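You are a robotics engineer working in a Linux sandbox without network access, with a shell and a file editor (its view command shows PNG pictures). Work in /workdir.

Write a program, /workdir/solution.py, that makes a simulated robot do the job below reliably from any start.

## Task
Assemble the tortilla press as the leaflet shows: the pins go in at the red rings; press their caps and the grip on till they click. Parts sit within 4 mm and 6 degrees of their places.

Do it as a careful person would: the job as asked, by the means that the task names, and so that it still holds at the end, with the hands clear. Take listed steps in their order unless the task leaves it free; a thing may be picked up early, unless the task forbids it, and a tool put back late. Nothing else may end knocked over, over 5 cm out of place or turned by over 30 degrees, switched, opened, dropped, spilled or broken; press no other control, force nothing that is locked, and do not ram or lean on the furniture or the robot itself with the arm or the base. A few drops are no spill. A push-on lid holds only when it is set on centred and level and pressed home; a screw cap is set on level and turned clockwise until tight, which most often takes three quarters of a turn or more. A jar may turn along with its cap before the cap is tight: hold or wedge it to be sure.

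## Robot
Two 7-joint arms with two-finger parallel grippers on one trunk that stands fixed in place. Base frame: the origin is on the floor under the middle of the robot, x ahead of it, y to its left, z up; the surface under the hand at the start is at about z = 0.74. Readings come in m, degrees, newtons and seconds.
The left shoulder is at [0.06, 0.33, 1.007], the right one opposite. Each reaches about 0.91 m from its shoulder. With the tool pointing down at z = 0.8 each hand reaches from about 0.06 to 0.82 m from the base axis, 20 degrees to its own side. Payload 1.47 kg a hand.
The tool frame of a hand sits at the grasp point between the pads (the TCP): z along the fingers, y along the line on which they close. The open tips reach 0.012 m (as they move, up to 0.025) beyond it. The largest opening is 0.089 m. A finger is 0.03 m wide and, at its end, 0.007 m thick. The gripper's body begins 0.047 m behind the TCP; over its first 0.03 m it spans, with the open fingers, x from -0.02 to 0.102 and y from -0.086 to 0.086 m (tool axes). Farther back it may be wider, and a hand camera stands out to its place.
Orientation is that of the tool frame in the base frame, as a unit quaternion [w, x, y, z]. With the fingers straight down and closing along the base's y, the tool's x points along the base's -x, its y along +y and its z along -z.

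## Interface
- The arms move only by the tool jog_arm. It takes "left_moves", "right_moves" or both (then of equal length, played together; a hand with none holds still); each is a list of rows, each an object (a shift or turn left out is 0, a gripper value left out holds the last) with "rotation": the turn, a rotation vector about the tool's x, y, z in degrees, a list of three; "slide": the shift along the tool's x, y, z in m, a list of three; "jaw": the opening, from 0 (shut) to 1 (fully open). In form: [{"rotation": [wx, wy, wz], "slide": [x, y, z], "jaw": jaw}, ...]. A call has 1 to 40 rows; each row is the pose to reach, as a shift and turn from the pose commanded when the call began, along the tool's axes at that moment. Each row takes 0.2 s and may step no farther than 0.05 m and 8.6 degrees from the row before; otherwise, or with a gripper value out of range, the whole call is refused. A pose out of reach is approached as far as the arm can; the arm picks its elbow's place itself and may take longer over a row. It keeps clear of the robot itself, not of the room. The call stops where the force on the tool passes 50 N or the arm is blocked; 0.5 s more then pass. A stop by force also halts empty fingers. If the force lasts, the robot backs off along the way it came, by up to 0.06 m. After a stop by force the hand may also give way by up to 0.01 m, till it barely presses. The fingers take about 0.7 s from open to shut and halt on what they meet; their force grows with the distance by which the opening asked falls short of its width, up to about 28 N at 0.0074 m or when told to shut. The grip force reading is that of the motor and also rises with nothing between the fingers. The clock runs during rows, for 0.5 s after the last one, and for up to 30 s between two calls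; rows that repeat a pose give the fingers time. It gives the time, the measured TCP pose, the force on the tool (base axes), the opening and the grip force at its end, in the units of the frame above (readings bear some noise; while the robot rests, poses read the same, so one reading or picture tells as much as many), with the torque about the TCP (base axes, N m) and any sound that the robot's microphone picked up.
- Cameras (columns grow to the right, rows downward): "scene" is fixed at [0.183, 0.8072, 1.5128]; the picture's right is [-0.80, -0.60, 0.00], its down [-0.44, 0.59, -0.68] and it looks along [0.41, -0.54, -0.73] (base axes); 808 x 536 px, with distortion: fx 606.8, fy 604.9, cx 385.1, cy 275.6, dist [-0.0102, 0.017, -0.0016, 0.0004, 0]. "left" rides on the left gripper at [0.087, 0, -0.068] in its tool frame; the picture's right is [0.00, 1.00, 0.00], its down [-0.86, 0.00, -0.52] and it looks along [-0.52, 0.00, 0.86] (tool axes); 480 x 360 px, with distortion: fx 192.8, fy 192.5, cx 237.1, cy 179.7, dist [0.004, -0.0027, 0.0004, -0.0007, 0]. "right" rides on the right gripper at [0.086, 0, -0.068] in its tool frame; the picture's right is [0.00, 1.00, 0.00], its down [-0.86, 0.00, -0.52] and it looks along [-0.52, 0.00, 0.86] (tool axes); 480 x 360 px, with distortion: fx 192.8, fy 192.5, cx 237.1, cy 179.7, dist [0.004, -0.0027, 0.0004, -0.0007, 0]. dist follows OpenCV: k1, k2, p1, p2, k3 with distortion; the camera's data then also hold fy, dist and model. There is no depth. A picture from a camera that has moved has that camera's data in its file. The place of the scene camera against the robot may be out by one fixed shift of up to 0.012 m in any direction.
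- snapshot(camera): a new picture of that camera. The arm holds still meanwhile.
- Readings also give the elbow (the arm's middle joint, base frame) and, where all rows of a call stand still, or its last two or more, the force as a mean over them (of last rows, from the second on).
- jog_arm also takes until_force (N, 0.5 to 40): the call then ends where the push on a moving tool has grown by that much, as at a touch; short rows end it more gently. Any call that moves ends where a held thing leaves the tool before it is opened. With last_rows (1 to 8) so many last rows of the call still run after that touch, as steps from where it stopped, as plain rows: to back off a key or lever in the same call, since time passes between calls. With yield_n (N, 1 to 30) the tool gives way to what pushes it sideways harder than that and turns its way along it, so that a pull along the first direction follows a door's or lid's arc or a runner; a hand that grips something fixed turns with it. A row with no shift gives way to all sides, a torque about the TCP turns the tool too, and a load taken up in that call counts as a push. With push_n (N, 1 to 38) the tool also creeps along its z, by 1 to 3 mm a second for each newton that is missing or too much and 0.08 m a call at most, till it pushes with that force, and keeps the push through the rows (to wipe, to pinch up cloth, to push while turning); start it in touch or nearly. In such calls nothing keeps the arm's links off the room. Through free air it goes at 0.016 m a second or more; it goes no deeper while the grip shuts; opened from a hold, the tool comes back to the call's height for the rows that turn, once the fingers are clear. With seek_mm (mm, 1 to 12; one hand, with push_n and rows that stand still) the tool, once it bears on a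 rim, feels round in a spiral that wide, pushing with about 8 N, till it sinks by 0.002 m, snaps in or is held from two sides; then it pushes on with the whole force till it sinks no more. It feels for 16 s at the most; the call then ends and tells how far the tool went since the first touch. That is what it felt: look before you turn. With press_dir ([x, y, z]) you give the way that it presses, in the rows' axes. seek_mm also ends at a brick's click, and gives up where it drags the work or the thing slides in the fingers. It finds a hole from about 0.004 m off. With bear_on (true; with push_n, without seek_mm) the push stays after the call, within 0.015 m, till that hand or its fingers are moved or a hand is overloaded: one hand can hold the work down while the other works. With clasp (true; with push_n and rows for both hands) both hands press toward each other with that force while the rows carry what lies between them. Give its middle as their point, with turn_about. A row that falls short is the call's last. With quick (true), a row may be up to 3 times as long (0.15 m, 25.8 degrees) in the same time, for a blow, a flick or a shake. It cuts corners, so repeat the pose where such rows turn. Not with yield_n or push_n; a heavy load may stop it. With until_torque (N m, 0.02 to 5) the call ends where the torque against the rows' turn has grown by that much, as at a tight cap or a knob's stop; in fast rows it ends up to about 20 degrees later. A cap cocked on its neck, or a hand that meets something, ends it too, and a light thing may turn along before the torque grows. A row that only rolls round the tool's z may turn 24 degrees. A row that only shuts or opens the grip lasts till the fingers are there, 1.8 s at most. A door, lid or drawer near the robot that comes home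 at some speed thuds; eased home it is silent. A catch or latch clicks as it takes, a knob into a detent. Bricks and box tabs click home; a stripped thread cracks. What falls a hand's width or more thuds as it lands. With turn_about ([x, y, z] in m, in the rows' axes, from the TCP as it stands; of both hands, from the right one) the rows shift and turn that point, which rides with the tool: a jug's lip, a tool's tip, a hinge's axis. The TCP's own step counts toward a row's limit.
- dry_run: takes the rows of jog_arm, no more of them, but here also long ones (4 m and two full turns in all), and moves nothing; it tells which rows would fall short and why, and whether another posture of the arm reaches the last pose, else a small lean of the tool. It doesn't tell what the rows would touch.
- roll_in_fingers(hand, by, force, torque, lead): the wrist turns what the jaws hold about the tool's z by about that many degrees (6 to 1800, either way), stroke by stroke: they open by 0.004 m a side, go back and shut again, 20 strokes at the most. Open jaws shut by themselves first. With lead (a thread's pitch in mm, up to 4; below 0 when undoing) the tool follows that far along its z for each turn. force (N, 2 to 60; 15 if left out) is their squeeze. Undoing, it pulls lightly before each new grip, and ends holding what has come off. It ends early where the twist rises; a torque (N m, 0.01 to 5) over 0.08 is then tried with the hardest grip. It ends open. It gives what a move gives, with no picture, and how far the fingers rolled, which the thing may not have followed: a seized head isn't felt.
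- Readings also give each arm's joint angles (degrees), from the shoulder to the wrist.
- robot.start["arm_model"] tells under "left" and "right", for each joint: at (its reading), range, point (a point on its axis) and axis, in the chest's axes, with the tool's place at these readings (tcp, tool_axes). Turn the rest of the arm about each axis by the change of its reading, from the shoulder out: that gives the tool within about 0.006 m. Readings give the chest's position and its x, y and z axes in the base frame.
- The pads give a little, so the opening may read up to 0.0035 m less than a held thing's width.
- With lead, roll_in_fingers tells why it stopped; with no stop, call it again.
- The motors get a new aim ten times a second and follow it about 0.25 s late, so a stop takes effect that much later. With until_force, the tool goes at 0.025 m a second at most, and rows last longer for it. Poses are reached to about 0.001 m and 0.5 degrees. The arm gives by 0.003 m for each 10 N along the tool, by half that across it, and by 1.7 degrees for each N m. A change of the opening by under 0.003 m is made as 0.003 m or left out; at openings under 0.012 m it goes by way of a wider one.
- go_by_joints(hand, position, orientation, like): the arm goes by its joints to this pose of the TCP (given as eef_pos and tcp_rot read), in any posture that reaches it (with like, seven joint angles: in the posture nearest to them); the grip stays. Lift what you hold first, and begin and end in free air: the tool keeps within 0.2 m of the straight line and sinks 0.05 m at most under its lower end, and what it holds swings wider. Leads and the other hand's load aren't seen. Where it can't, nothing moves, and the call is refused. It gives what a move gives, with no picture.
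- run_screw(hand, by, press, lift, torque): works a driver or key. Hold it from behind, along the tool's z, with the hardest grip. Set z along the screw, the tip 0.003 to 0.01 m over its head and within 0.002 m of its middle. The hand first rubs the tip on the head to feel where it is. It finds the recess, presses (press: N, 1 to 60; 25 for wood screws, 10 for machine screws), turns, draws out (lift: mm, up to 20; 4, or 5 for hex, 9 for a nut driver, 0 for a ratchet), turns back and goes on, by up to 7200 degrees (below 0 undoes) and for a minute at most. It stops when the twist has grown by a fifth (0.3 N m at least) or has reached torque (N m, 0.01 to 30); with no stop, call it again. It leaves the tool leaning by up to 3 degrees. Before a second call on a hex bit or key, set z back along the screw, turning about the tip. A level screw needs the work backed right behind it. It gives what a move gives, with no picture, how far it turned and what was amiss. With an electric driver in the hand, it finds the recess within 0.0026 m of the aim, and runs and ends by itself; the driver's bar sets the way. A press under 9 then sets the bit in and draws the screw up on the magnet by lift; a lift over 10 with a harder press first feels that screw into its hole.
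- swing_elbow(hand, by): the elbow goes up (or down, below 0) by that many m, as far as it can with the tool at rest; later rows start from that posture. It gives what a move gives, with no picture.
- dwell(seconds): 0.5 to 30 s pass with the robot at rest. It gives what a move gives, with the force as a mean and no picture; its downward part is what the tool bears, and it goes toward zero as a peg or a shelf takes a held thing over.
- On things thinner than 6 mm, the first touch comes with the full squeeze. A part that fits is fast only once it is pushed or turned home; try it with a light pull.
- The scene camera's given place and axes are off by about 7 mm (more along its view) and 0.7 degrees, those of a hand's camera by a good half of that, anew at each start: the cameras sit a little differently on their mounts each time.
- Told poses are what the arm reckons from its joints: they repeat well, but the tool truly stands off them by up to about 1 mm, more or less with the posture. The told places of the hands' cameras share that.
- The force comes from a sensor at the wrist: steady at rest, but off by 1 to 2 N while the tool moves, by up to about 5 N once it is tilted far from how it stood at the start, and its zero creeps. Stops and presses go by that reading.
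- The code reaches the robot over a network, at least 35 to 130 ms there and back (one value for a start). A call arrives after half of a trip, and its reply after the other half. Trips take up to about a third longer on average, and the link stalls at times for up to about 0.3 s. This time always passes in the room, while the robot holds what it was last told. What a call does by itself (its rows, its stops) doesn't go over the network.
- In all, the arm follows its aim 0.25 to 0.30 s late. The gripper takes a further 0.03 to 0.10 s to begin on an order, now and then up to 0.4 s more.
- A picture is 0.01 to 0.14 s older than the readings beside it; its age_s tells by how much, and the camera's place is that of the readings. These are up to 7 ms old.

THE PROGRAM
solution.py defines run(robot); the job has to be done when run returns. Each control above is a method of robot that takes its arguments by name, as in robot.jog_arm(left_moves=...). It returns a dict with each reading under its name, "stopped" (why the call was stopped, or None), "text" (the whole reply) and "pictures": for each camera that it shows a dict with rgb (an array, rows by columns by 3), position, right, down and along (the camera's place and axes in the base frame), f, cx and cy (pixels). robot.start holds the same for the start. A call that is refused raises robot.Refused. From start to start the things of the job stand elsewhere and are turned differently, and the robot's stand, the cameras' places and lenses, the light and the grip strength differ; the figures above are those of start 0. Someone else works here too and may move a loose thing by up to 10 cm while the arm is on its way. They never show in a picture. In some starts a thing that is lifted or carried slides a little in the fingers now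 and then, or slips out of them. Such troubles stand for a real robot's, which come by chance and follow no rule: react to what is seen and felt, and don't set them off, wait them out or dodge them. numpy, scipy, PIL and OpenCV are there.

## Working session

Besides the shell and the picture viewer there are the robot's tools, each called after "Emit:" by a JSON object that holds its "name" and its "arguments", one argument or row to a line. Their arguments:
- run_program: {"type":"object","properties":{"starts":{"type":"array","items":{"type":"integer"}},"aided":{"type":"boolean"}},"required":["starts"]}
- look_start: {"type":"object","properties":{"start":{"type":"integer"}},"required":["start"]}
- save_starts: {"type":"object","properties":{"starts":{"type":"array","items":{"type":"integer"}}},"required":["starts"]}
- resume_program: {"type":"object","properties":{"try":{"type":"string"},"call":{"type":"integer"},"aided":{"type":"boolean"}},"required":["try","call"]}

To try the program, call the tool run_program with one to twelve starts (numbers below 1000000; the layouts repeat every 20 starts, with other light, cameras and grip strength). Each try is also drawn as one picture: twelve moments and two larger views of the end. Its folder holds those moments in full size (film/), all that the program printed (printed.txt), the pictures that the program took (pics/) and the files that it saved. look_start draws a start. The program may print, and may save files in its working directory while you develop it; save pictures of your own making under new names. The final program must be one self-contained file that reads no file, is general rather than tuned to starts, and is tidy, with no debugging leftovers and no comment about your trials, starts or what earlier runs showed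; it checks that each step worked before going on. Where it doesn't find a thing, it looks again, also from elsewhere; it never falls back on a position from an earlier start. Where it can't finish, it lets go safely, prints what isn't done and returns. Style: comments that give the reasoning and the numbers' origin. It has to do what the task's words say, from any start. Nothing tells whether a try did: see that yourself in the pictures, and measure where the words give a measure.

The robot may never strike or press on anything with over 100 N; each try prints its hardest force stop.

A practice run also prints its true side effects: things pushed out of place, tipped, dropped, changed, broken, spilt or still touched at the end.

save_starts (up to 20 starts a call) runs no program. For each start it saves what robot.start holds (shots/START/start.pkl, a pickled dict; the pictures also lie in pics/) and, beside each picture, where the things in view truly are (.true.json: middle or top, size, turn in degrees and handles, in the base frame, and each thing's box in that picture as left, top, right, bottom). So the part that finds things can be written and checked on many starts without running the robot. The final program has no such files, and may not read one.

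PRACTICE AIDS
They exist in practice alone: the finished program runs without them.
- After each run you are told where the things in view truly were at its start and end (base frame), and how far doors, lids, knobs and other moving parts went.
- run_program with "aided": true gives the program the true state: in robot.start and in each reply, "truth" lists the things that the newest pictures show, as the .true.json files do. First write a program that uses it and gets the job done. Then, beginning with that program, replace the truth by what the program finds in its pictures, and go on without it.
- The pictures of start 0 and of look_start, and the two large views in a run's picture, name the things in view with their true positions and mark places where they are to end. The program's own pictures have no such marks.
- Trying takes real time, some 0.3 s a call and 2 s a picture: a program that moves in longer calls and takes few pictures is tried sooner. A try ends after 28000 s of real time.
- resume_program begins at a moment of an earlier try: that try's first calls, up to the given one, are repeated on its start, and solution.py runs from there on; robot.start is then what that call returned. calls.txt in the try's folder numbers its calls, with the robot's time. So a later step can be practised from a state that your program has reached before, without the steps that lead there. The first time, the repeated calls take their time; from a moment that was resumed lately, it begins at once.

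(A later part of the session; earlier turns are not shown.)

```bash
        """The strain of working at these poses, and of coming down to them from the cruising height."""
        costs = np.full(tools.shape[:-2], np.inf)
        steep = tools[..., 2, 2] < -0.5
        above = tools[steep] @ HOVER
        above[:, 2, 3] = np.maximum(above[:, 2, 3], CRUISE + 0.03)
        costs[steep] = np.maximum(self.arms.strain(hand, tools[steep]), self.arms.strain(hand, above))
        return costs

    def props(self, seat):
        """The clear poses in which a hand can back the push into a seat, and their costs."""
        part, point, half_height = seat.butt
        poses, costs = fingertip_poses(half_height)
        poses = frame(*carry(seat.anchor.pose, point), heading(-seat.way)) @ poses
        obstacles = self.world.obstacles(part, seat.part)
        gaps = [min(gap(hand_shape(0), shifted(pose, back * seat.way), obstacles, 0.01) for back in (0, 0.025))
                for pose in poses]
        return poses, costs + tightness(np.array(gaps))

    def prop_costs(self, hand, props, other_tools):
        poses, costs = props
        return costs + self.effort(hand, poses) + crowding(hand, poses, other_tools[..., None, :, :])

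    def goal_for(self, seat):
        home, run_in = seat.anchor.pose @ seat.home, -seat.way * seat.stops[0]
        if not seat.axial:
            return Goal(home[None], run_in)
        # A pin or a cap may lie on any of its eight flats, so every roll about its axis is tried.
        poses = np.array([home @ frame(roll=roll) for roll in range(0, 360, 15)])
        ahead = np.array([seat.part.shape.high[0] + 10 * MM, 0, 0])
        return Goal(poses, run_in, ahead, self.props(seat) if seat.butt else None)

    def goal_costs(self, goal, grasps):
        """A table over hands, the goal's poses and the grasps."""
        tools = goal.poses[:, None] @ grasps
        costs = np.array([np.maximum(self.effort(hand, tools), self.effort(hand, shifted(tools, goal.run_in)))
                          for hand in SIDE])
        if goal.sight is not None:
            _, down, along = carry(inv(grasps @ TOLD_MOUNT), goal.sight[None])[:, 0].T
            costs += 3 * ((down > 0.6 * along) | (down < -0.75 * along))
        if goal.props is not None:
            for table, hand in zip(costs, SIDE):
                able = np.isfinite(table)
                table[able] += self.prop_costs(OTHER[hand], goal.props, tools[able]).min(-1, initial=np.inf)
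        return costs

    def transfer(self, part, start, goal, limit=np.inf):
        """The best way to take a part from `start` to a goal: its cost, and (hand, grasp, width, end).

        A part that is already held keeps its hand and grasp.
        """
        obstacles = self.world.obstacles(part, *self.world.riders(part, start))
        if part.hand:
            typical, options = part.grasp[None], [(part.width, part.grasp[None], np.zeros(1))]
            taking = np.array([[0 if hand == part.hand else np.inf] for hand in SIDE])
        else:
            typical, options = grasps_of(part.kind)
            taking = np.array([self.effort(hand, start @ typical) for hand in SIDE])

        def best_offset(side, end, direction):
            width, grasps, costs = options[direction]
            end = goal.poses[end]
            # The hand is tested open and shut where it grips, and open halfway and all the way out.
            tests = [(hand_shape(width), shifted(end, share * goal.run_in) @ grasps, obstacles)
                     for share in (0.3, 0.6, 1)]
            for pose in [end] if part.hand else [start, end]:
                around = obstacles + [(shape, at) for shape, at in [(part.shape, pose)] if not part.hand]
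                around += [(rider.shape, at) for rider, at in self.world.riders(part, pose).items()]
                tests.append((hand_shape(width), pose @ grasps, obstacles))
                tests += [(hand_shape(width + SPARE), pose @ grasps @ between(np.eye(4), HOVER, share), around)
                          for share in (0, 0.4, 1)]
            hoped = tightness(np.min([corner_gaps(*test) for test in tests], axis=0))

            def exactly(k):
                least = min(gap(shape, poses[k], things, 0.01) for shape, poses, things in tests)
                return tightness(least) - hoped[k], (list(SIDE)[side], grasps[k], width, end)

            return cheapest(costs + hoped, exactly)

        return cheapest(taking[:, None] + self.goal_costs(goal, typical), best_offset, limit)

    def free_poses(self, part):
        """Poses in which a part can be laid on bare bench, with room for the fingers round it."""
        lying = part.kind.outlines[0][0][0]
        poses = np.array([frame(0, 0, BENCH, yaw) @ lying for yaw in range(0, 360, 30)])
        places = PLAN[::12, ::12][self.world.bare[::12, ::12] > 0.03]
        poses = np.vstack([shifted(poses, (x, y, 0)) for x, y in places] or [poses[:0]])
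        corners = carry(poses, part.shape.corners)
        free = (read_plan(self.world.inland, corners) > 0.04) & (read_plan(self.world.bare, corners) > 0.01)
        poses = poses[free.all(1)]
        return poses[corner_gaps(part.shape, poses, self.world.things(part), 0.03) >= 0.03]

    def first_leg(self, part, goal):
        """The transfer to make now, and whether it ends at the goal or at a halfway place on the bench.

        A stop on the way lets the other hand take over, or the same one take the part another way.
        """
        direct, plan = self.transfer(part, part.pose, goal)
        detour = 1.5  # the cost put on handling a part twice
        if direct > detour + 1 and (goal.sight is not None or plan is None):
            typical, stages = grasps_of(part.kind)[0], self.free_poses(part)
            there = np.array([self.effort(hand, stages[:, None] @ typical) for hand in SIDE])
            taking = np.array([self.effort(hand, part.pose @ typical) for hand in SIDE])
            legs = [(there + ends[:, None]).min((0, 2)) for ends in (taking, self.goal_costs(goal, typical).min(1))]
            tried = itertools.count()

            def both_legs(k):
                if next(tried) > 25:
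                    return np.inf, None
                first, leg = self.transfer(part, part.pose, Goal(stages[k][None], 0.03 * UP), legs[0][k] + 2)
                second, onward = self.transfer(part, stages[k], goal, legs[1][k] + 2)
                return (first + second - legs[0][k] - legs[1][k] if leg and onward else np.inf), leg

            way = norm(stages[:, :3, 3] - part.pose[:3, 3], axis=1)
            # Each leg is sure to cost some 0.3 more than its reach alone, for the grasp and the gaps.
            leg = cheapest(legs[0] + legs[1] + way + detour, both_legs, direct)[1]
            if leg:
                return leg, False
        if plan is None:
            raise Setback(f"there is no way to take the {part.name}")
        return plan, True

    def press_effort(self, base, presses):
        """How hard it is to get both hands to the two ends of each push fit, with the base at that pose."""
        tips, tip_costs = fingertip_poses(10)
        total = 0
        for ends in presses:
            tools = base @ ends[:, None] @ tips
            costs = tip_costs + np.where(corner_gaps(hand_shape(0), tools, self.world.room[1:]) < 0.01, np.inf, 0)
            total += min((costs[0, :, None] + self.effort(hand, tools[0])[:, None]
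                          + self.prop_costs(OTHER[hand], (tools[1], costs[1]), tools[0])).min() for hand in SIDE)
        return total

    def better_station(self, presses):
        """A transfer that slides the base to where the hands can work on it, or None if it does well enough."""
        world, base = self.world, self.world.base
        now = self.press_effort(base.pose, presses)
        if now < 1.5 * len(presses):
            return None
        steps = range(-100, 101, 20)
        poses = np.array([shifted(base.pose @ frame(yaw=yaw), shift) for shift in box(steps, steps, (0,))
                          for yaw in range(-20, 21, 10)])
        others = world.things(base, *world.mounted) + world.room[1:]
        poses = poses[(read_plan(world.inland, carry(poses, base.shape.corners)) > 0.015).all(1)
                      & (corner_gaps(base.shape, poses, others, 0.012) >= 0.012)]
        costs = [15 * distance + angle / 40 for distance, angle in (apart(base.pose, pose) for pose in poses)]

        def outcome(k):
            effort = self.press_effort(poses[k], presses)
            if effort + costs[k] > now - 0.5 or any(gap(base.shape, between(base.pose, poses[k], share), others)
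                                                    < 0.01 for share in (0.5, 1)):
                return np.inf, None
            plan = self.transfer(base, base.pose, Goal(poses[k][None], np.zeros(3)))[1]
            return (effort if plan else np.inf), plan

        return cheapest(np.array(costs), outcome, now)[1]
E
cat > src/g_handler.py <<'E'


# ---------------------------------------------------------------------------------------- handling

# The force reading is off by up to 2 N in motion, and the base starts to slide at 4 to 7 N.
TOUCH, BUMP = 4.0, 10.0


class Handler:
    """Looks, moves and handles parts, and keeps the world up to date with all of it."""

    def __init__(self, robot):
        self.robot, self.arms, self.world = robot, Arms(robot), World()
        self.planner = Planner(self.world, self.arms)
        self.cameras = {hand: Camera() for hand in SIDE}
        self.latest = {hand: self.view_of(hand, robot.start) for hand in SIDE}
        self.busy = set()  # hands that must stay where they are while the other one moves

    def held(self, hand):
        return next((part for part in self.world.parts if part.hand == hand), None)

    def body(self, hand):
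        return hand_shape(self.arms.opening[hand]), self.arms.tool[hand]

    def view_of(self, hand, reply):
        return View(reply["pictures"][hand], self.cameras[hand], self.arms.opening[hand], self.body(OTHER[hand]))

    def look(self, hand):
        view = self.latest[hand] = self.view_of(hand, self.robot.snapshot(camera=hand))
        self.arms.tool[hand] = view.tool
        self.track()
        return view

    def track(self):
        """Carry the held parts along with the hands, and notice when the jaws have closed on nothing."""
        for hand in SIDE:
            part = self.held(hand)
            if part:
                self.world.put(part, self.arms.tool[hand] @ inv(part.grasp))
                if self.arms.opening[hand] < part.width - 6 * MM:
                    part.hand = None
                    if part is not self.world.base:
                        part.pose = None
                    raise Setback(f"the {part.name} slipped out of the fingers")

    def feel(self, hand, waypoints, force, opening=None, pace=0.02):
        """Move until the force has grown by so much. Returns whether the move was cut short."""
        stopped = self.arms.follow(hand, waypoints, opening, pace, until_force=force)
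        self.track()
        return stopped is not None

    def creep(self, hand, waypoints, opening=None):
        """Move among the things, where nothing should be touched."""
        if self.feel(hand, waypoints, BUMP, opening):
            raise Setback(f"the {hand} hand met something on its way")

    def clearance(self, hand, tool, opening):
        """The least gap that the hand and its load would have at a pose."""
        part = self.held(hand)
        obstacles = self.world.obstacles(part) + [self.body(OTHER[hand])]
        least = gap(hand_shape(opening), tool, obstacles)
        return min(least, gap(part.shape, tool @ inv(part.grasp), obstacles)) if part else least

    def aloft(self, hand, tool):
        """A pose raised until the hand and its load are at the cruising height."""
        part, corners = self.held(hand), hand_shape(self.arms.opening[hand]).corners
        if part:
            corners = np.vstack([corners, carry(inv(part.grasp), part.shape.corners)])
        return shifted(tool, UP * max(0, CRUISE - carry(tool, corners)[:, 2].min()))

    def route(self, hand, goal, opening, onward):
        """A clear way at the cruising height to above the goal: direct, higher, or nearer the robot."""
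        start, top = self.arms.tool[hand], self.aloft(hand, goal)
        least = min(0.015, *(self.clearance(hand, end, opening) - MM for end in (start, top)))
        back = unit(((0.06, 0.33 * SIDE[hand], 0) - (start + top)[:3, 3] / 2) * (1, 1, 0))
        for inward, upward in ((0, 0), (0.05, 0.02), (0.1, 0.05), (0.18, 0.08)):
            detour = inward * back + upward * UP
            path = [self.aloft(hand, pose) for pose in
                    self.arms.arc(hand, shifted(start, detour), shifted(top, detour))] + [top]
            if (all(self.clearance(hand, pose, opening) > least for pose in path)
                    and self.arms.reaches(hand, path + [goal, *onward])):
                return path
        return None

    def travel(self, hand, goal, opening=None, onward=()):
        """Go up, across and down to a pose from which the `onward` ones are in reach."""
        if OTHER[hand] not in self.busy:
            self.park(OTHER[hand])
        self.fly(hand, goal, opening, onward)

    def fly(self, hand, goal, opening=None, onward=()):
        distance, angle = apart(self.arms.tool[hand], goal)
        if distance > 0.03 or angle > 15:
            self.straight(hand, self.aloft(hand, self.arms.tool[hand]))
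            widest = max(self.arms.opening[hand], opening or 0)
            path = self.route(hand, goal, widest, onward)
            if path is None:
                self.arms.raise_elbow(hand)
                path = self.route(hand, goal, widest, onward)
            if path is None:
                self.arms.failed[hand] += list(onward) or [goal]
                raise Setback(f"the {hand} arm finds no way to where it is needed")
            stopped = self.arms.follow(hand, path, opening)
            self.track()
            if stopped:
                raise Setback(f"the {hand} arm was stopped on its way")
        self.straight(hand, goal, opening)

    def straight(self, hand, goal, opening=None):
        distance, angle = apart(self.arms.tool[hand], goal)
        if distance > 2 * MM or angle > 1 or abs((opening or 0) - self.arms.opening[hand]) > 4 * MM * (opening is not None) > 0:
            self.creep(hand, [goal], opening)

    def park(self, hand):
        """Take an empty hand out of the way, to its own side, with its last joint in mid-range."""
        spot = tool_at((0.4, 0.52 * SIDE[hand], 1.0), 130 * SIDE[hand])
        if not self.held(hand) and apart(self.arms.tool[hand], spot)[0] > 0.02:
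            self.fly(hand, spot)
            self.arms.reset_posture(hand)

    def observe(self, points, distance, ray=None):
        """Picture some points from about that far, if possible along `ray`, with a free hand."""
        hands = [hand for hand in SIDE if hand not in self.busy and not self.held(hand)]
        leans = [(0, 0)] + [size * frame(yaw=way)[:2, 0] for size in (20, 40) for way in range(0, 360, 45)]
        turns = np.array([tool_at((0, 0, 0), spin, lean) for spin in range(0, 360, 30) for lean in leans])
        # The points may come in mid-picture, or 20 degrees above or below it.
        aims = carry(TOLD_MOUNT, distance * unit(np.array([(0, -0.36, 1), (0, 0, 1), (0, 0.36, 1)])))
        tools = np.vstack([shifted(turns, points.mean(0) - turns[:, :3, :3] @ aim) for aim in aims])
        rays = unit(points.mean(0) - (tools @ TOLD_MOUNT)[:, :3, 3])
        costs = np.zeros((len(hands), len(tools))) + (0 if ray is None else 8 * (1 - rays @ unit(ray)))
        for table, hand in zip(costs, hands):
            table += self.planner.effort(hand, tools) + norm(tools[:, :3, 3] - self.arms.tool[hand][:3, 3], axis=1)
            table += np.abs(posture(hand, tools)[1] - self.arms.roll[hand]) / 400
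            if OTHER[hand] not in hands:
                table += crowding(hand, tools, self.arms.tool[OTHER[hand]])

        def outlook(side, k):
            hand = hands[side]
            fixed = [] if OTHER[hand] in hands else [self.body(OTHER[hand])]
            if gap(hand_shape(OPEN), tools[k], self.world.obstacles() + fixed) < 0.025:
                return np.inf, None
            shown = self.latest[hand].moved(tools[k], fixed).shows(points, self.world.things()).mean()
            return 3 * (1 - shown), (hand, tools[k])

        choice = cheapest(costs, outlook)[1]
        if choice is None:
            raise Setback("there is no place to look from")
        self.travel(*choice, OPEN)
        return self.look(choice[0])

    def inspect(self, part, ray=None):
        """A picture that a part fills well, of the sides that face upward."""
        points = carry(part.pose, part.shape.points[part.shape.rank < 120 / len(part.shape.rank)])
        size = norm(part.shape.high - part.shape.low)
        return self.observe(points + 3 * MM * UP, 0.14 + 0.35 * size, ray)

    def sweep(self):
        """Picture the bench from three sides with each free hand, from 0.28 m above it."""
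        views = []
        for hand, stops in (("left", ((0.62, 0.38, 90), (0.60, 0.30, 180), (0.58, 0.25, 270))),
                            ("right", ((0.62, -0.1, -90), (0.64, -0.1, -180), (0.58, -0.03, -270)))):
            for x, y, spin in stops if hand not in self.busy and not self.held(hand) else ():
                tools = [tool_at((x - back, y, 0.95), spin) for back in (0, 0.05, 0.1, 0.15)]
                tool = next((t for t in tools if gap(hand_shape(OPEN), t, self.world.room) > 0.02), tools[-1])
                with contextlib.suppress(Setback):  # a view that cannot be had is left out
                    self.travel(hand, tool, OPEN)
                    views.append(self.look(hand))
        return views

    def survey(self):
        """Learn the cameras' offsets and colours, the room, and where the parts lie."""
        world, views = self.world, list(self.latest.values())
        for view in views:
            learn_wood([view])
        world.map_room(views)
        views += self.sweep()
        for camera in self.cameras.values():
            calibrate_on_fingers([view for view in views if view.camera is camera])
            learn_wood([view for view in views if view.camera is camera])
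        world.map_room(views)
        # Until the cameras are calibrated their views disagree, so each part is first fitted in one.
        calibrate_on_parts([part for part in world.parts[:4] if world.search(part, views, 1)], views)
        for part in world.parts:
            world.recognise(part, views)
        calibrate_on_parts([part for part in world.parts[:6] if part.pose is not None], views)
        world.find_rest(views)

    def locate(self, part):
        """Look for a part round its last place, from two sides, and then all over the bench."""
        views, ray = [], -UP
        if part.last_place is not None:
            around = rod([(10, 200)], 12, axis=2) + (*part.last_place, BENCH)
            for _ in range(2):
                views.append(self.observe(around, 0.27, ray))
                if self.world.recognise(part, views):
                    return
                ray = unit(views[-1].eye - around.mean(0)) * (1, 1, 0) - UP
        if not self.world.search(part, views + self.sweep()):
            raise Setback(f"the {part.name} is not to be found")

    def find_mouth(self, part):
        """Look at the ends of a cap or the grip from low down, until one of them shows the bore."""
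        views = []
        for turn in (0, 180, 90, 180):
            part.pose = part.pose @ frame(yaw=turn)
            views.append(self.inspect(part, -part.pose[:3, 0] - 0.7 * UP))
            fit, pose = self.world.best_fit(part, [part.pose], views)
            if fit < CONVINCING and len(views) == 1:
                raise Setback(f"the {part.name} is not where it was")
            if fit > CONVINCING:
                part.pose = pose
                shade = bore_shade(part, pose, views[-1], self.world.things(part))
                if shade and shade[0] > 0.25:
                    part.mouth_known = True
                    return
        raise Setback(f"the bore of the {part.name} is not to be seen")

    def pick(self, part, hand, grasp, width):
        """Hover over a part, measure it afresh, and take it."""
        planned = part.pose
        self.travel(hand, planned @ grasp @ HOVER, width + SPARE, [planned @ grasp])
        known = part.mouth_known
        if not self.world.recognise(part, [self.look(hand)]):
            self.locate(part)
            raise Setback(f"the {part.name} was not where it had been")
        distance, angle = apart(planned, part.pose)
        if distance > 0.008 or angle > 12 or known != part.mouth_known:
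            raise Setback(f"the {part.name} has moved")
        self.creep(hand, [part.pose @ grasp @ HOVER, part.pose @ grasp])
        self.arms.set_jaw(hand, 0)
        # The reading may be up to 3.5 mm under the width.
        if not -5 * MM < self.arms.opening[hand] - width < 2.5 * MM:
            self.let_go(hand, width)
            raise Setback(f"the fingers missed the {part.name}")
        # The pads centre and square the part; only what lies in their plane stays as it was.
        slip = untwist(inv(grasp) @ inv(part.pose) @ self.arms.tool[hand]) * (1, 0, 1, 0, 1, 0)
        part.hand, part.grasp, part.width, part.origin = hand, grasp @ twist(slip), width, part.pose
        self.track()

    def let_go(self, hand, width):
        part = self.held(hand)
        if part:
            part.hand = None
        self.arms.set_jaw(hand, max(width, self.arms.opening[hand]) + SPARE)
        self.creep(hand, [self.arms.tool[hand] @ HOVER])

    def check_hold(self, part, view):
        """Measure how a part sits in the fingers: as it was taken, unless it has plainly slid."""
        tool = self.arms.tool[part.hand]
        told = 0.2 if view.camera is self.cameras[part.hand] else 1.5  # the two arms disagree a little

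        def fit(slide, turn):
            errors = spread(part.pose, tool @ frame(z=0.015), (slide, told, slide), (told / 3, turn, told / 3))
            return self.world.best_fit(part, [part.pose], [view], lambda _: errors)

        firm, slid = fit(max(told, 0.8), 0.5), fit(8, 12)
        score, pose = slid if slid[0] > firm[0] + 0.08 else firm
        if score > 0.3:
            part.pose, part.grasp = pose, inv(pose) @ tool

    def lay_down(self, part, pose):
        hand = part.hand
        self.travel(hand, shifted(pose, 0.03 * UP) @ part.grasp, onward=[pose @ part.grasp])
        self.check_hold(part, self.look(hand))
        self.feel(hand, [shifted(pose, rise * UP) @ part.grasp for rise in (0.03, 0)], TOUCH)
        self.let_go(hand, part.width)
        part.pose = pose

    def fetch(self, part, goal):
        """Get a part into a hand, held so that it can go on to the goal. Returns its pose there."""
        for _ in range(3):
            if part.hand:
                plan = self.planner.transfer(part, part.pose, goal)[1]
                if plan:
                    return plan[3]
                self.lay_down(part, part.origin)
            if part.pose is None:
                self.locate(part)
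            if not part.mouth_known:
                self.find_mouth(part)
            (hand, grasp, width, end), final = self.planner.first_leg(part, goal)
            self.pick(part, hand, grasp, width)
            if final:
                return end
            self.lay_down(part, end)
        raise Setback(f"the {part.name} cannot be taken the right way")
E
python - <<'E'
p='/workdir/src/g_handler.py'; s=open(p).read()
s=s.replace('''        if distance > 2 * MM or angle > 1 or abs((opening or 0) - self.arms.opening[hand]) > 4 * MM * (opening is not None) > 0:
''','''        if distance > 2 * MM or angle > 1 or (opening is not None and abs(opening - self.arms.opening[hand]) > 4 * MM):
''')
open(p,'w').write(s)
p='/workdir/src/a_geometry.py'; s=open(p).read(); s=s.replace('import copy\n','import contextlib\nimport copy\n'); open(p,'w').write(s)
p='/workdir/src/c_vision.py'; s=open(p).read()
s=s.replace('def moved(self, tool, other_hand):','def moved(self, tool, other_hands):').replace('[(hand_shape(OPEN, False), tool), other_hand]','[(hand_shape(OPEN, False), tool)] + other_hands'); open(p,'w').write(s)
p='/workdir/src/e_arms.py'; s=open(p).read()
s=s.replace('''    def reaches(self, hand, waypoints):
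''','''    def reaches(self, hand, waypoints):
        if len(waypoints) > 40:  # the most that one call takes
            waypoints = waypoints[1:-4:2] + waypoints[-4:]
''')
s=s.replace('''    def raise_elbow(self, hand, roll):
        """Take the posture with the elbow up and a little out, leaving the tool where it is."""
''','''    def raise_elbow(self, hand):
        self.read(self.robot.swing_elbow(hand=hand, by=0.2))

    def reset_posture(self, hand):
        """Long turns make the elbow drift inward: bring it up and a little out again, in free air."""
''')
s=s.replace('''        try:
            self.read(self.robot.go_by_joints(hand=hand, position=tool[:3, 3].tolist(), orientation=[w, x, y, z],
                                              like=[bearing - 20, 20, 25, 100, -10, 75, float(roll)]))
        except self.robot.Refused:
            pass
''','''        like = [float(bearing - 20), 20, 25, 100, -10, 75, float(posture(hand, tool)[1])]
        with contextlib.suppress(self.robot.Refused):
            self.read(self.robot.go_by_joints(hand=hand, position=tool[:3, 3].tolist(), orientation=[w, x, y, z],
                                              like=like))
''')
open(p,'w').write(s)
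E
cat > src/h_job.py <<'E'


# --------------------------------------------------------------------------------------------- job

ATTEMPTS = 8  # for each step
HARDEST_PUSH = 36.0  # push fits take up to 30 N
# Where a part is blocked although it looks lined up, it is tried this far to each side.
NUDGES = np.array([(0, 0), (1.5, 0), (-1.5, 0), (0, 1.5), (0, -1.5)]) * MM


class Assembly(Handler):
    """The leaflet's steps."""

    def __init__(self, robot):
        super().__init__(robot)
        world, base = self.world, self.world.base
        lever_home = frame(0, (LEVER_BORE[0] - LEVER_HOLE[0]) * MM, (PLATE_TOP + RIB_TOP) * MM)
        grip_home = frame(0, (LEVER_HALF + GRIP_HALF) * MM, LEVER_HOLE[1] * MM, yaw=-90)

        def hinge(name, pin, cap, bore):
            # The pin's head ends against the post with the red ring; the cap goes on its far end.
            home = frame((POST_OUTER + HEAD_HALF) * MM, bore[0] * MM, bore[1] * MM, yaw=180)
            butt = pin, carry(home, np.array([-HEAD_HALF * MM, 0, 0])), 10.5
            cap_home = home @ frame((PIN_END - CAP_DEPTH + CAP_HALF) * MM, yaw=180)
            # The tip meets the first post 99 mm short of home, the part between the posts at 75 mm
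            # and the second post at 38 mm.
            return [Seat(f"{name} pin", pin, base, home, (118, 103, 60, 25, 0)),
                    Seat(f"{name} pin's cap", cap, base, cap_home, (35, 18, 0), butt)]

        # The lid and the lever first halt just over the tall posts.
        self.seats = [Seat("lid", world.lid, base, frame(z=PLATE_TOP * MM), (92, 48, -1)),
                      *hinge("lid's", world.pins[0], world.caps[0], LID_BORE),
                      Seat("lever", world.lever, base, lever_home, (46, 6, -1)),
                      *hinge("lever's", world.pins[1], world.caps[1], LEVER_BORE),
                      Seat("grip", world.grip, world.lever, grip_home, (50, 34, 0),
                           (world.lever, np.array([0, -LEVER_HALF, LEVER_HOLE[1]]) * MM, 13))]
        # For each push fit, its two outer faces in the press frame, with x pointing inward.
        self.presses = {}
        for seat in self.seats:
            if seat.butt:
                anchor = lever_home if seat.anchor is world.lever else np.eye(4)
                butt = frame(*seat.butt[1], yaw=heading(-seat.home[:, 0]))
                self.presses[seat] = anchor @ np.array([seat.home @ frame(seat.part.shape.low[0]), butt])

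    def measure_press(self, view, part=None):
        """Measure the base in a view, and with it a part that is mounted on it."""
        base = self.world.base
        if not self.world.recognise(base, [view]):
            self.base_lost = True
            raise Setback("the base is not where it was")
        if part in self.world.mounted:
            errors = spread(part.pose, part.pose, (5 if part.kind.colour != "tan" else 2, 2, 0.7), (0.2, 0.5, 1.5))
            fit, pose = self.world.best_fit(part, [part.pose], [view], lambda _: errors)
            if fit > 0.3:
                self.world.put(part, pose)
            return fit

    def station_base(self, seat):
        """Slide the base by one of its posts, if the arms could not do the remaining steps where it is."""
        base, remaining = self.world.base, self.seats[self.seats.index(seat):]
        plan = self.planner.better_station([self.presses[s] for s in remaining if s.butt])
        if plan:
            hand, grasp, width, end = plan
            self.pick(base, hand, grasp, width)
            self.feel(hand, [end @ base.grasp], 20)
            self.let_go(hand, width)
            self.measure_press(self.inspect(base, -UP))

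    def back_up(self, seat, hand, other_tool):
        """Set the shut fingertips of a hand against the far end of a push fit."""
        props = self.planner.props(seat)
        costs = self.planner.prop_costs(hand, props, other_tool)
        if not np.isfinite(costs.min()):
            raise Setback(f"the {hand} hand cannot back the {seat.name}")
        in_anchor = inv(seat.anchor.pose) @ props[0][costs.argmin()]

        def tool(short):
            return shifted(seat.anchor.pose @ in_anchor, short * seat.way)

        self.travel(hand, tool(0.025), 0, [tool(-0.005)])
        self.measure_press(self.look(hand), seat.butt[0])
        if apart(tool(0.025), self.arms.tool[hand])[0] > 0.012:
            raise Setback("the base has moved")
        self.feel(hand, [tool(0.025), tool(0)], TOUCH, pace=0.004)
        self.busy.add(hand)

    def guide(self, seat, eye):
        """Move a held part along its way in, with a look through `eye` and a correction at each stop."""
        part, nudges = seat.part, iter(NUDGES)
        nudge = next(nudges)
        for _ in range(14):
            view = self.look(eye)
            self.measure_press(view, seat.anchor)
            self.check_hold(part, view)
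            short, off, angle = seat.misfit()
            if off > 0.015 or angle > 20:
                raise Setback(f"the {seat.name} is far off its line")
            stop = next((stop for stop in seat.stops if stop < short - 3 * MM), seat.stops[-1])
            across = seat.target()[:3, 1:3] if seat.axial else seat.target()[:3, :2]
            poses = [shifted(seat.target(s), across @ nudge) @ part.grasp for s in (short, stop)]
            blocked = self.feel(part.hand, poses, TOUCH, pace=0.003)
            short = seat.misfit()[0]
            if short < self.engagement(seat) or (not blocked and stop == seat.stops[-1]):
                return
            if blocked:
                nudge = next(nudges, None)
                if nudge is None:
                    break
                self.creep(part.hand, [shifted(self.arms.tool[part.hand], -5 * MM * seat.way)])
        raise Setback(f"the {seat.name} does not go in")

    def engagement(self, seat):
        """How far short of home a part may come to a stop and yet have found its way in."""
        return {"cap": 9, "grip": 22, "pin": 5}.get(seat.part.name, 3) * MM

    def press(self, seat):
        """Push a cap or the grip home against the other hand, a millimetre at a time, until it clicks."""
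        arms, hand, way = self.arms, seat.part.hand, seat.way
        arms.clicked, lead = False, 0.0
        for _ in range(45):
            push = -(arms.force[hand] - self.zero) @ way
            if arms.clicked or push > HARDEST_PUSH:
                break
            # The backing arm gives by 2 mm for each 10 N; it makes up for that, so the base stays put.
            more = max(0, push) * 0.2 * MM - lead
            lead += more
            arms.shift_both({hand: 1.2 * MM * way, OTHER[hand]: -more * way})
            self.track()
        push = max(0, -(arms.force[hand] - self.zero) @ way)
        arms.shift_both({hand: -push * 0.2 * MM * way, OTHER[hand]: (lead + 0.004) * way})
        self.track()

    def mount(self, seat):
        part = seat.part
        end = self.fetch(part, self.planner.goal_for(seat))
        hand, eye = part.hand, part.hand
        short, off, _ = seat.misfit()
        if off > 0.005 or short > seat.stops[0]:
            hover = shifted(end, -seat.stops[0] * seat.way)
            self.travel(hand, hover @ part.grasp, onward=[end @ part.grasp])
        self.busy = {hand}
        if seat.butt:
            self.back_up(seat, OTHER[hand], end @ part.grasp)
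        elif not seat.axial:
            # A part this big hides the base from its own hand's camera, so the other one watches.
            self.check_hold(part, self.look(hand))
            self.observe(np.vstack([carry(p.pose, p.shape.corners) for p in (part, seat.anchor)]) + 3 * MM * UP, 0.3)
            eye = OTHER[hand]
        self.zero = self.arms.force[hand]
        self.guide(seat, eye)
        if seat.butt:
            self.press(seat)
        self.let_go(hand, part.width)
        self.world.mounted.append(part)
        if seat.butt:
            self.creep(OTHER[hand], [shifted(self.arms.tool[OTHER[hand]], 0.02 * seat.way)])
        self.busy = set()

    def examine(self, seat):
        """Look whether a part sits in its place."""
        part = seat.part
        fit = self.measure_press(self.inspect(part, -UP), part)
        short, off, angle = seat.misfit()
        if fit < 0.3 or abs(short) > 0.004 or off > 0.003 or angle > 5:
            raise Setback(f"the {seat.name} is not in its place")

    def complete(self, seat):
        self.arms.failed = {hand: [] for hand in SIDE}
        for _ in range(ATTEMPTS):
            try:
                if seat.part not in self.world.mounted:
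                    if not seat.part.hand:
                        self.station_base(seat)
                    self.mount(seat)
                self.examine(seat)
                return True
            except Setback as setback:
                print(f"{seat.name}: {setback}")
                return False
        return False


def run(robot):
    job = Assembly(robot)
    job.survey()
    for seat in job.seats:
        if not job.complete(seat):
            break
E
cat > dev/t7.py <<'E'
# offline planning over the recorded surveys
import sys; sys.path.insert(0,'dev')
from lib import *
S=load('h'); globals().update({k:v for k,v in vars(S).items() if not k.startswith('__')})
class R: pass
for i in map(int,sys.argv[1:]):
    s,log=rec(f'runs/005_start{i}'); r=R(); r.start=s; job=Assembly(r); w=job.world
    def tp(s,o): w,x,y,z=s[o+'_tcp_rot']; return pose_of(s[o+'_eef_pos'],Rotation.from_quat([x,y,z,w]))
    views=[]; last=s
    for n,k,rr in log:
        if n=='jog_arm': last=rr
        if n=='snapshot': c=k['camera']; views.append(View(rr['pictures'][c],job.cameras[c],.089,(hand_shape(.089),tp(last,OTHER[c]))))
    job.sweep=lambda:views; t=time.time(); job.survey(); print(i,f'{time.time()-t:.0f}s',errors(S,w,i))
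    for p in w.caps+[w.grip]:
        p.pose=min((true_pose(S,p.name,t) for t in truth(i) if t['name']==NAMES[p.name]),key=lambda T:norm(T[:3,3]-p.pose[:3,3]))
    P=job.planner; t=time.time()
    print('  press effort',[round(float(P.press_effort(w.base.pose,[e])),2) for e in job.presses.values()])
    plan=P.better_station(list(job.presses.values()))
    if plan: print('  drag',plan[0],(plan[3]-w.base.pose)[:2,3].round(3),round(heading((inv(w.base.pose)@plan[3])[:,0])),[round(float(P.press_effort(plan[3],[e])),2) for e in job.presses.values()],f'{time.time()-t:.1f}s'); w.put(w.base,plan[3])
    def d(T): sp,l=spin_and_lean(T); return f'{sp:.0f}/{norm(l):.0f}'
    for seat in job.seats:
        part=seat.part; t=time.time(); goal=P.goal_for(seat); out=''
        try:
          for _ in range(3):
            c=P.transfer(part,part.pose,goal)[0]
            (h,g,wd,end),final=P.first_leg(part,goal)
            out+=f' [{c:.1f}] {h[0]} {d(part.pose@g)}>{d(end@g)} tip{(carry(g,np.array([0,0,tip_reach(wd)]))*1000).round()[[0,2]].tolist()}'+('' if final else f' stage{end[:2,3].round(2)}')
            part.pose=end
            if final: break
          if seat.butt: cs=P.prop_costs(OTHER[h],goal.props,end@g); out+=f' prop {d(goal.props[0][cs.argmin()])} {cs.min():.1f}'
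        except Setback as e: out+=str(e); part.pose=seat.anchor.pose@seat.home
        w.mounted.append(part); print('  ',seat.name[-9:],out,f'{time.time()-t:.0f}s')
E
python dev/t7.py 20 21 25
```

```text
20 12s base:0.3/-0 lid:1.2/1 ever:0.2/-0 grip:0.2/-0 pin:1.0/-0 pin:1.5/0 cap:0.2/-1 cap:0.3/0 rest:0.1/0
  press effort [0.93, 0.16, 0.96]
   lid  [0.1] l -113/0>-179/0 tip[0.0, 22.0] 0s
   lid's pin  [5.8] l 86/0>91/15 tip[-9.0, 0.0] 23s
   pin's cap  [2.9] l -113/0>-89/15 tip[-6.0, 0.0] prop 103/52 0.9 59s
   lever there is no way to take the lever 3s
   ver's pin  [0.8] r 86/15>91/15 tip[-10.0, -8.0] 1s
   pin's cap  [1.2] l -60/0>-89/15 tip[-9.0, -4.0] prop 95/33 0.2 4s
   grip  [1.9] l -155/15>-179/15 tip[3.0, -6.0] prop -7/41 0.4 1s
21 13s base:0.2/-0 lid:1.6/-0 ever:1.1/0 grip:1.4/-0 pin:0.9/-0 pin:0.4/-1 cap:1.0/-1 cap:2.2/5 rest:0.8/-0
  press effort [0.2, 0.23, 0.74]
   lid  [0.1] l 72/0>173/0 tip[0.0, 22.0] 0s
   lid's pin  [4.6] r -108/15>-120/12 tip[1.0, -4.0] stage[0.43 0.26] [1.1] l 60/12>-99/21 tip[-10.0, -6.0] 35s
   pin's cap  [1.1] r -59/0>83/0 tip[-9.0, -4.0] prop -97/30 0.3 5s
   lever  [0.7] l 1/0>173/0 tip[0.0, 6.0] 0s
   ver's pin  [4.6] r -109/0>-120/3 tip[0.0, -4.0] stage[ 0.43 -0.1 ] [1.1] l 60/12>-99/21 tip[-10.0, -6.0] 20s
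   pin's cap  [1.1] r -70/15>85/21 tip[-5.0, -4.0] prop -99/21 0.2 2s
   grip  [4.1] r 177/15>-5/21 tip[-1.0, -2.0] prop 175/21 2.4 20s
25 13s base:1.6/0 lid:2.4/0 ever:1.1/-0 grip:1.5/0 pin:1.9/0 pin:2.0/0 cap:2.3/0 cap:0.5/1 rest:0.4/1
  press effort [inf, 0.2, 0.79]
  drag left [-0.02 -0.02] -10 [1.1, 0.24, 0.82] 11.6s
   lid  [0.1] l -89/0>-180/0 tip[0.0, 22.0] 0s
   lid's pin  [4.6] l 85/0>90/0 tip[-12.0, -4.0] 19s
   pin's cap  [2.8] l -57/15>-90/15 tip[-5.0, -4.0] prop 103/52 1.0 21s
   lever  [0.8] l 176/15>-180/15 tip[0.0, 10.0] 0s
   ver's pin  [0.8] l 85/15>90/15 tip[-10.0, -8.0] 1s
   pin's cap  [2.3] l -96/15>-90/15 tip[-5.0, -4.0] prop 90/30 0.2 5s
   grip  [5.8] l 156/30>150/30 tip[-1.0, -2.0] stage[0.7  0.05] [1.3] l 150/15>-180/15 tip[-1.0, -4.0] prop -8/41 0.5 6s
```

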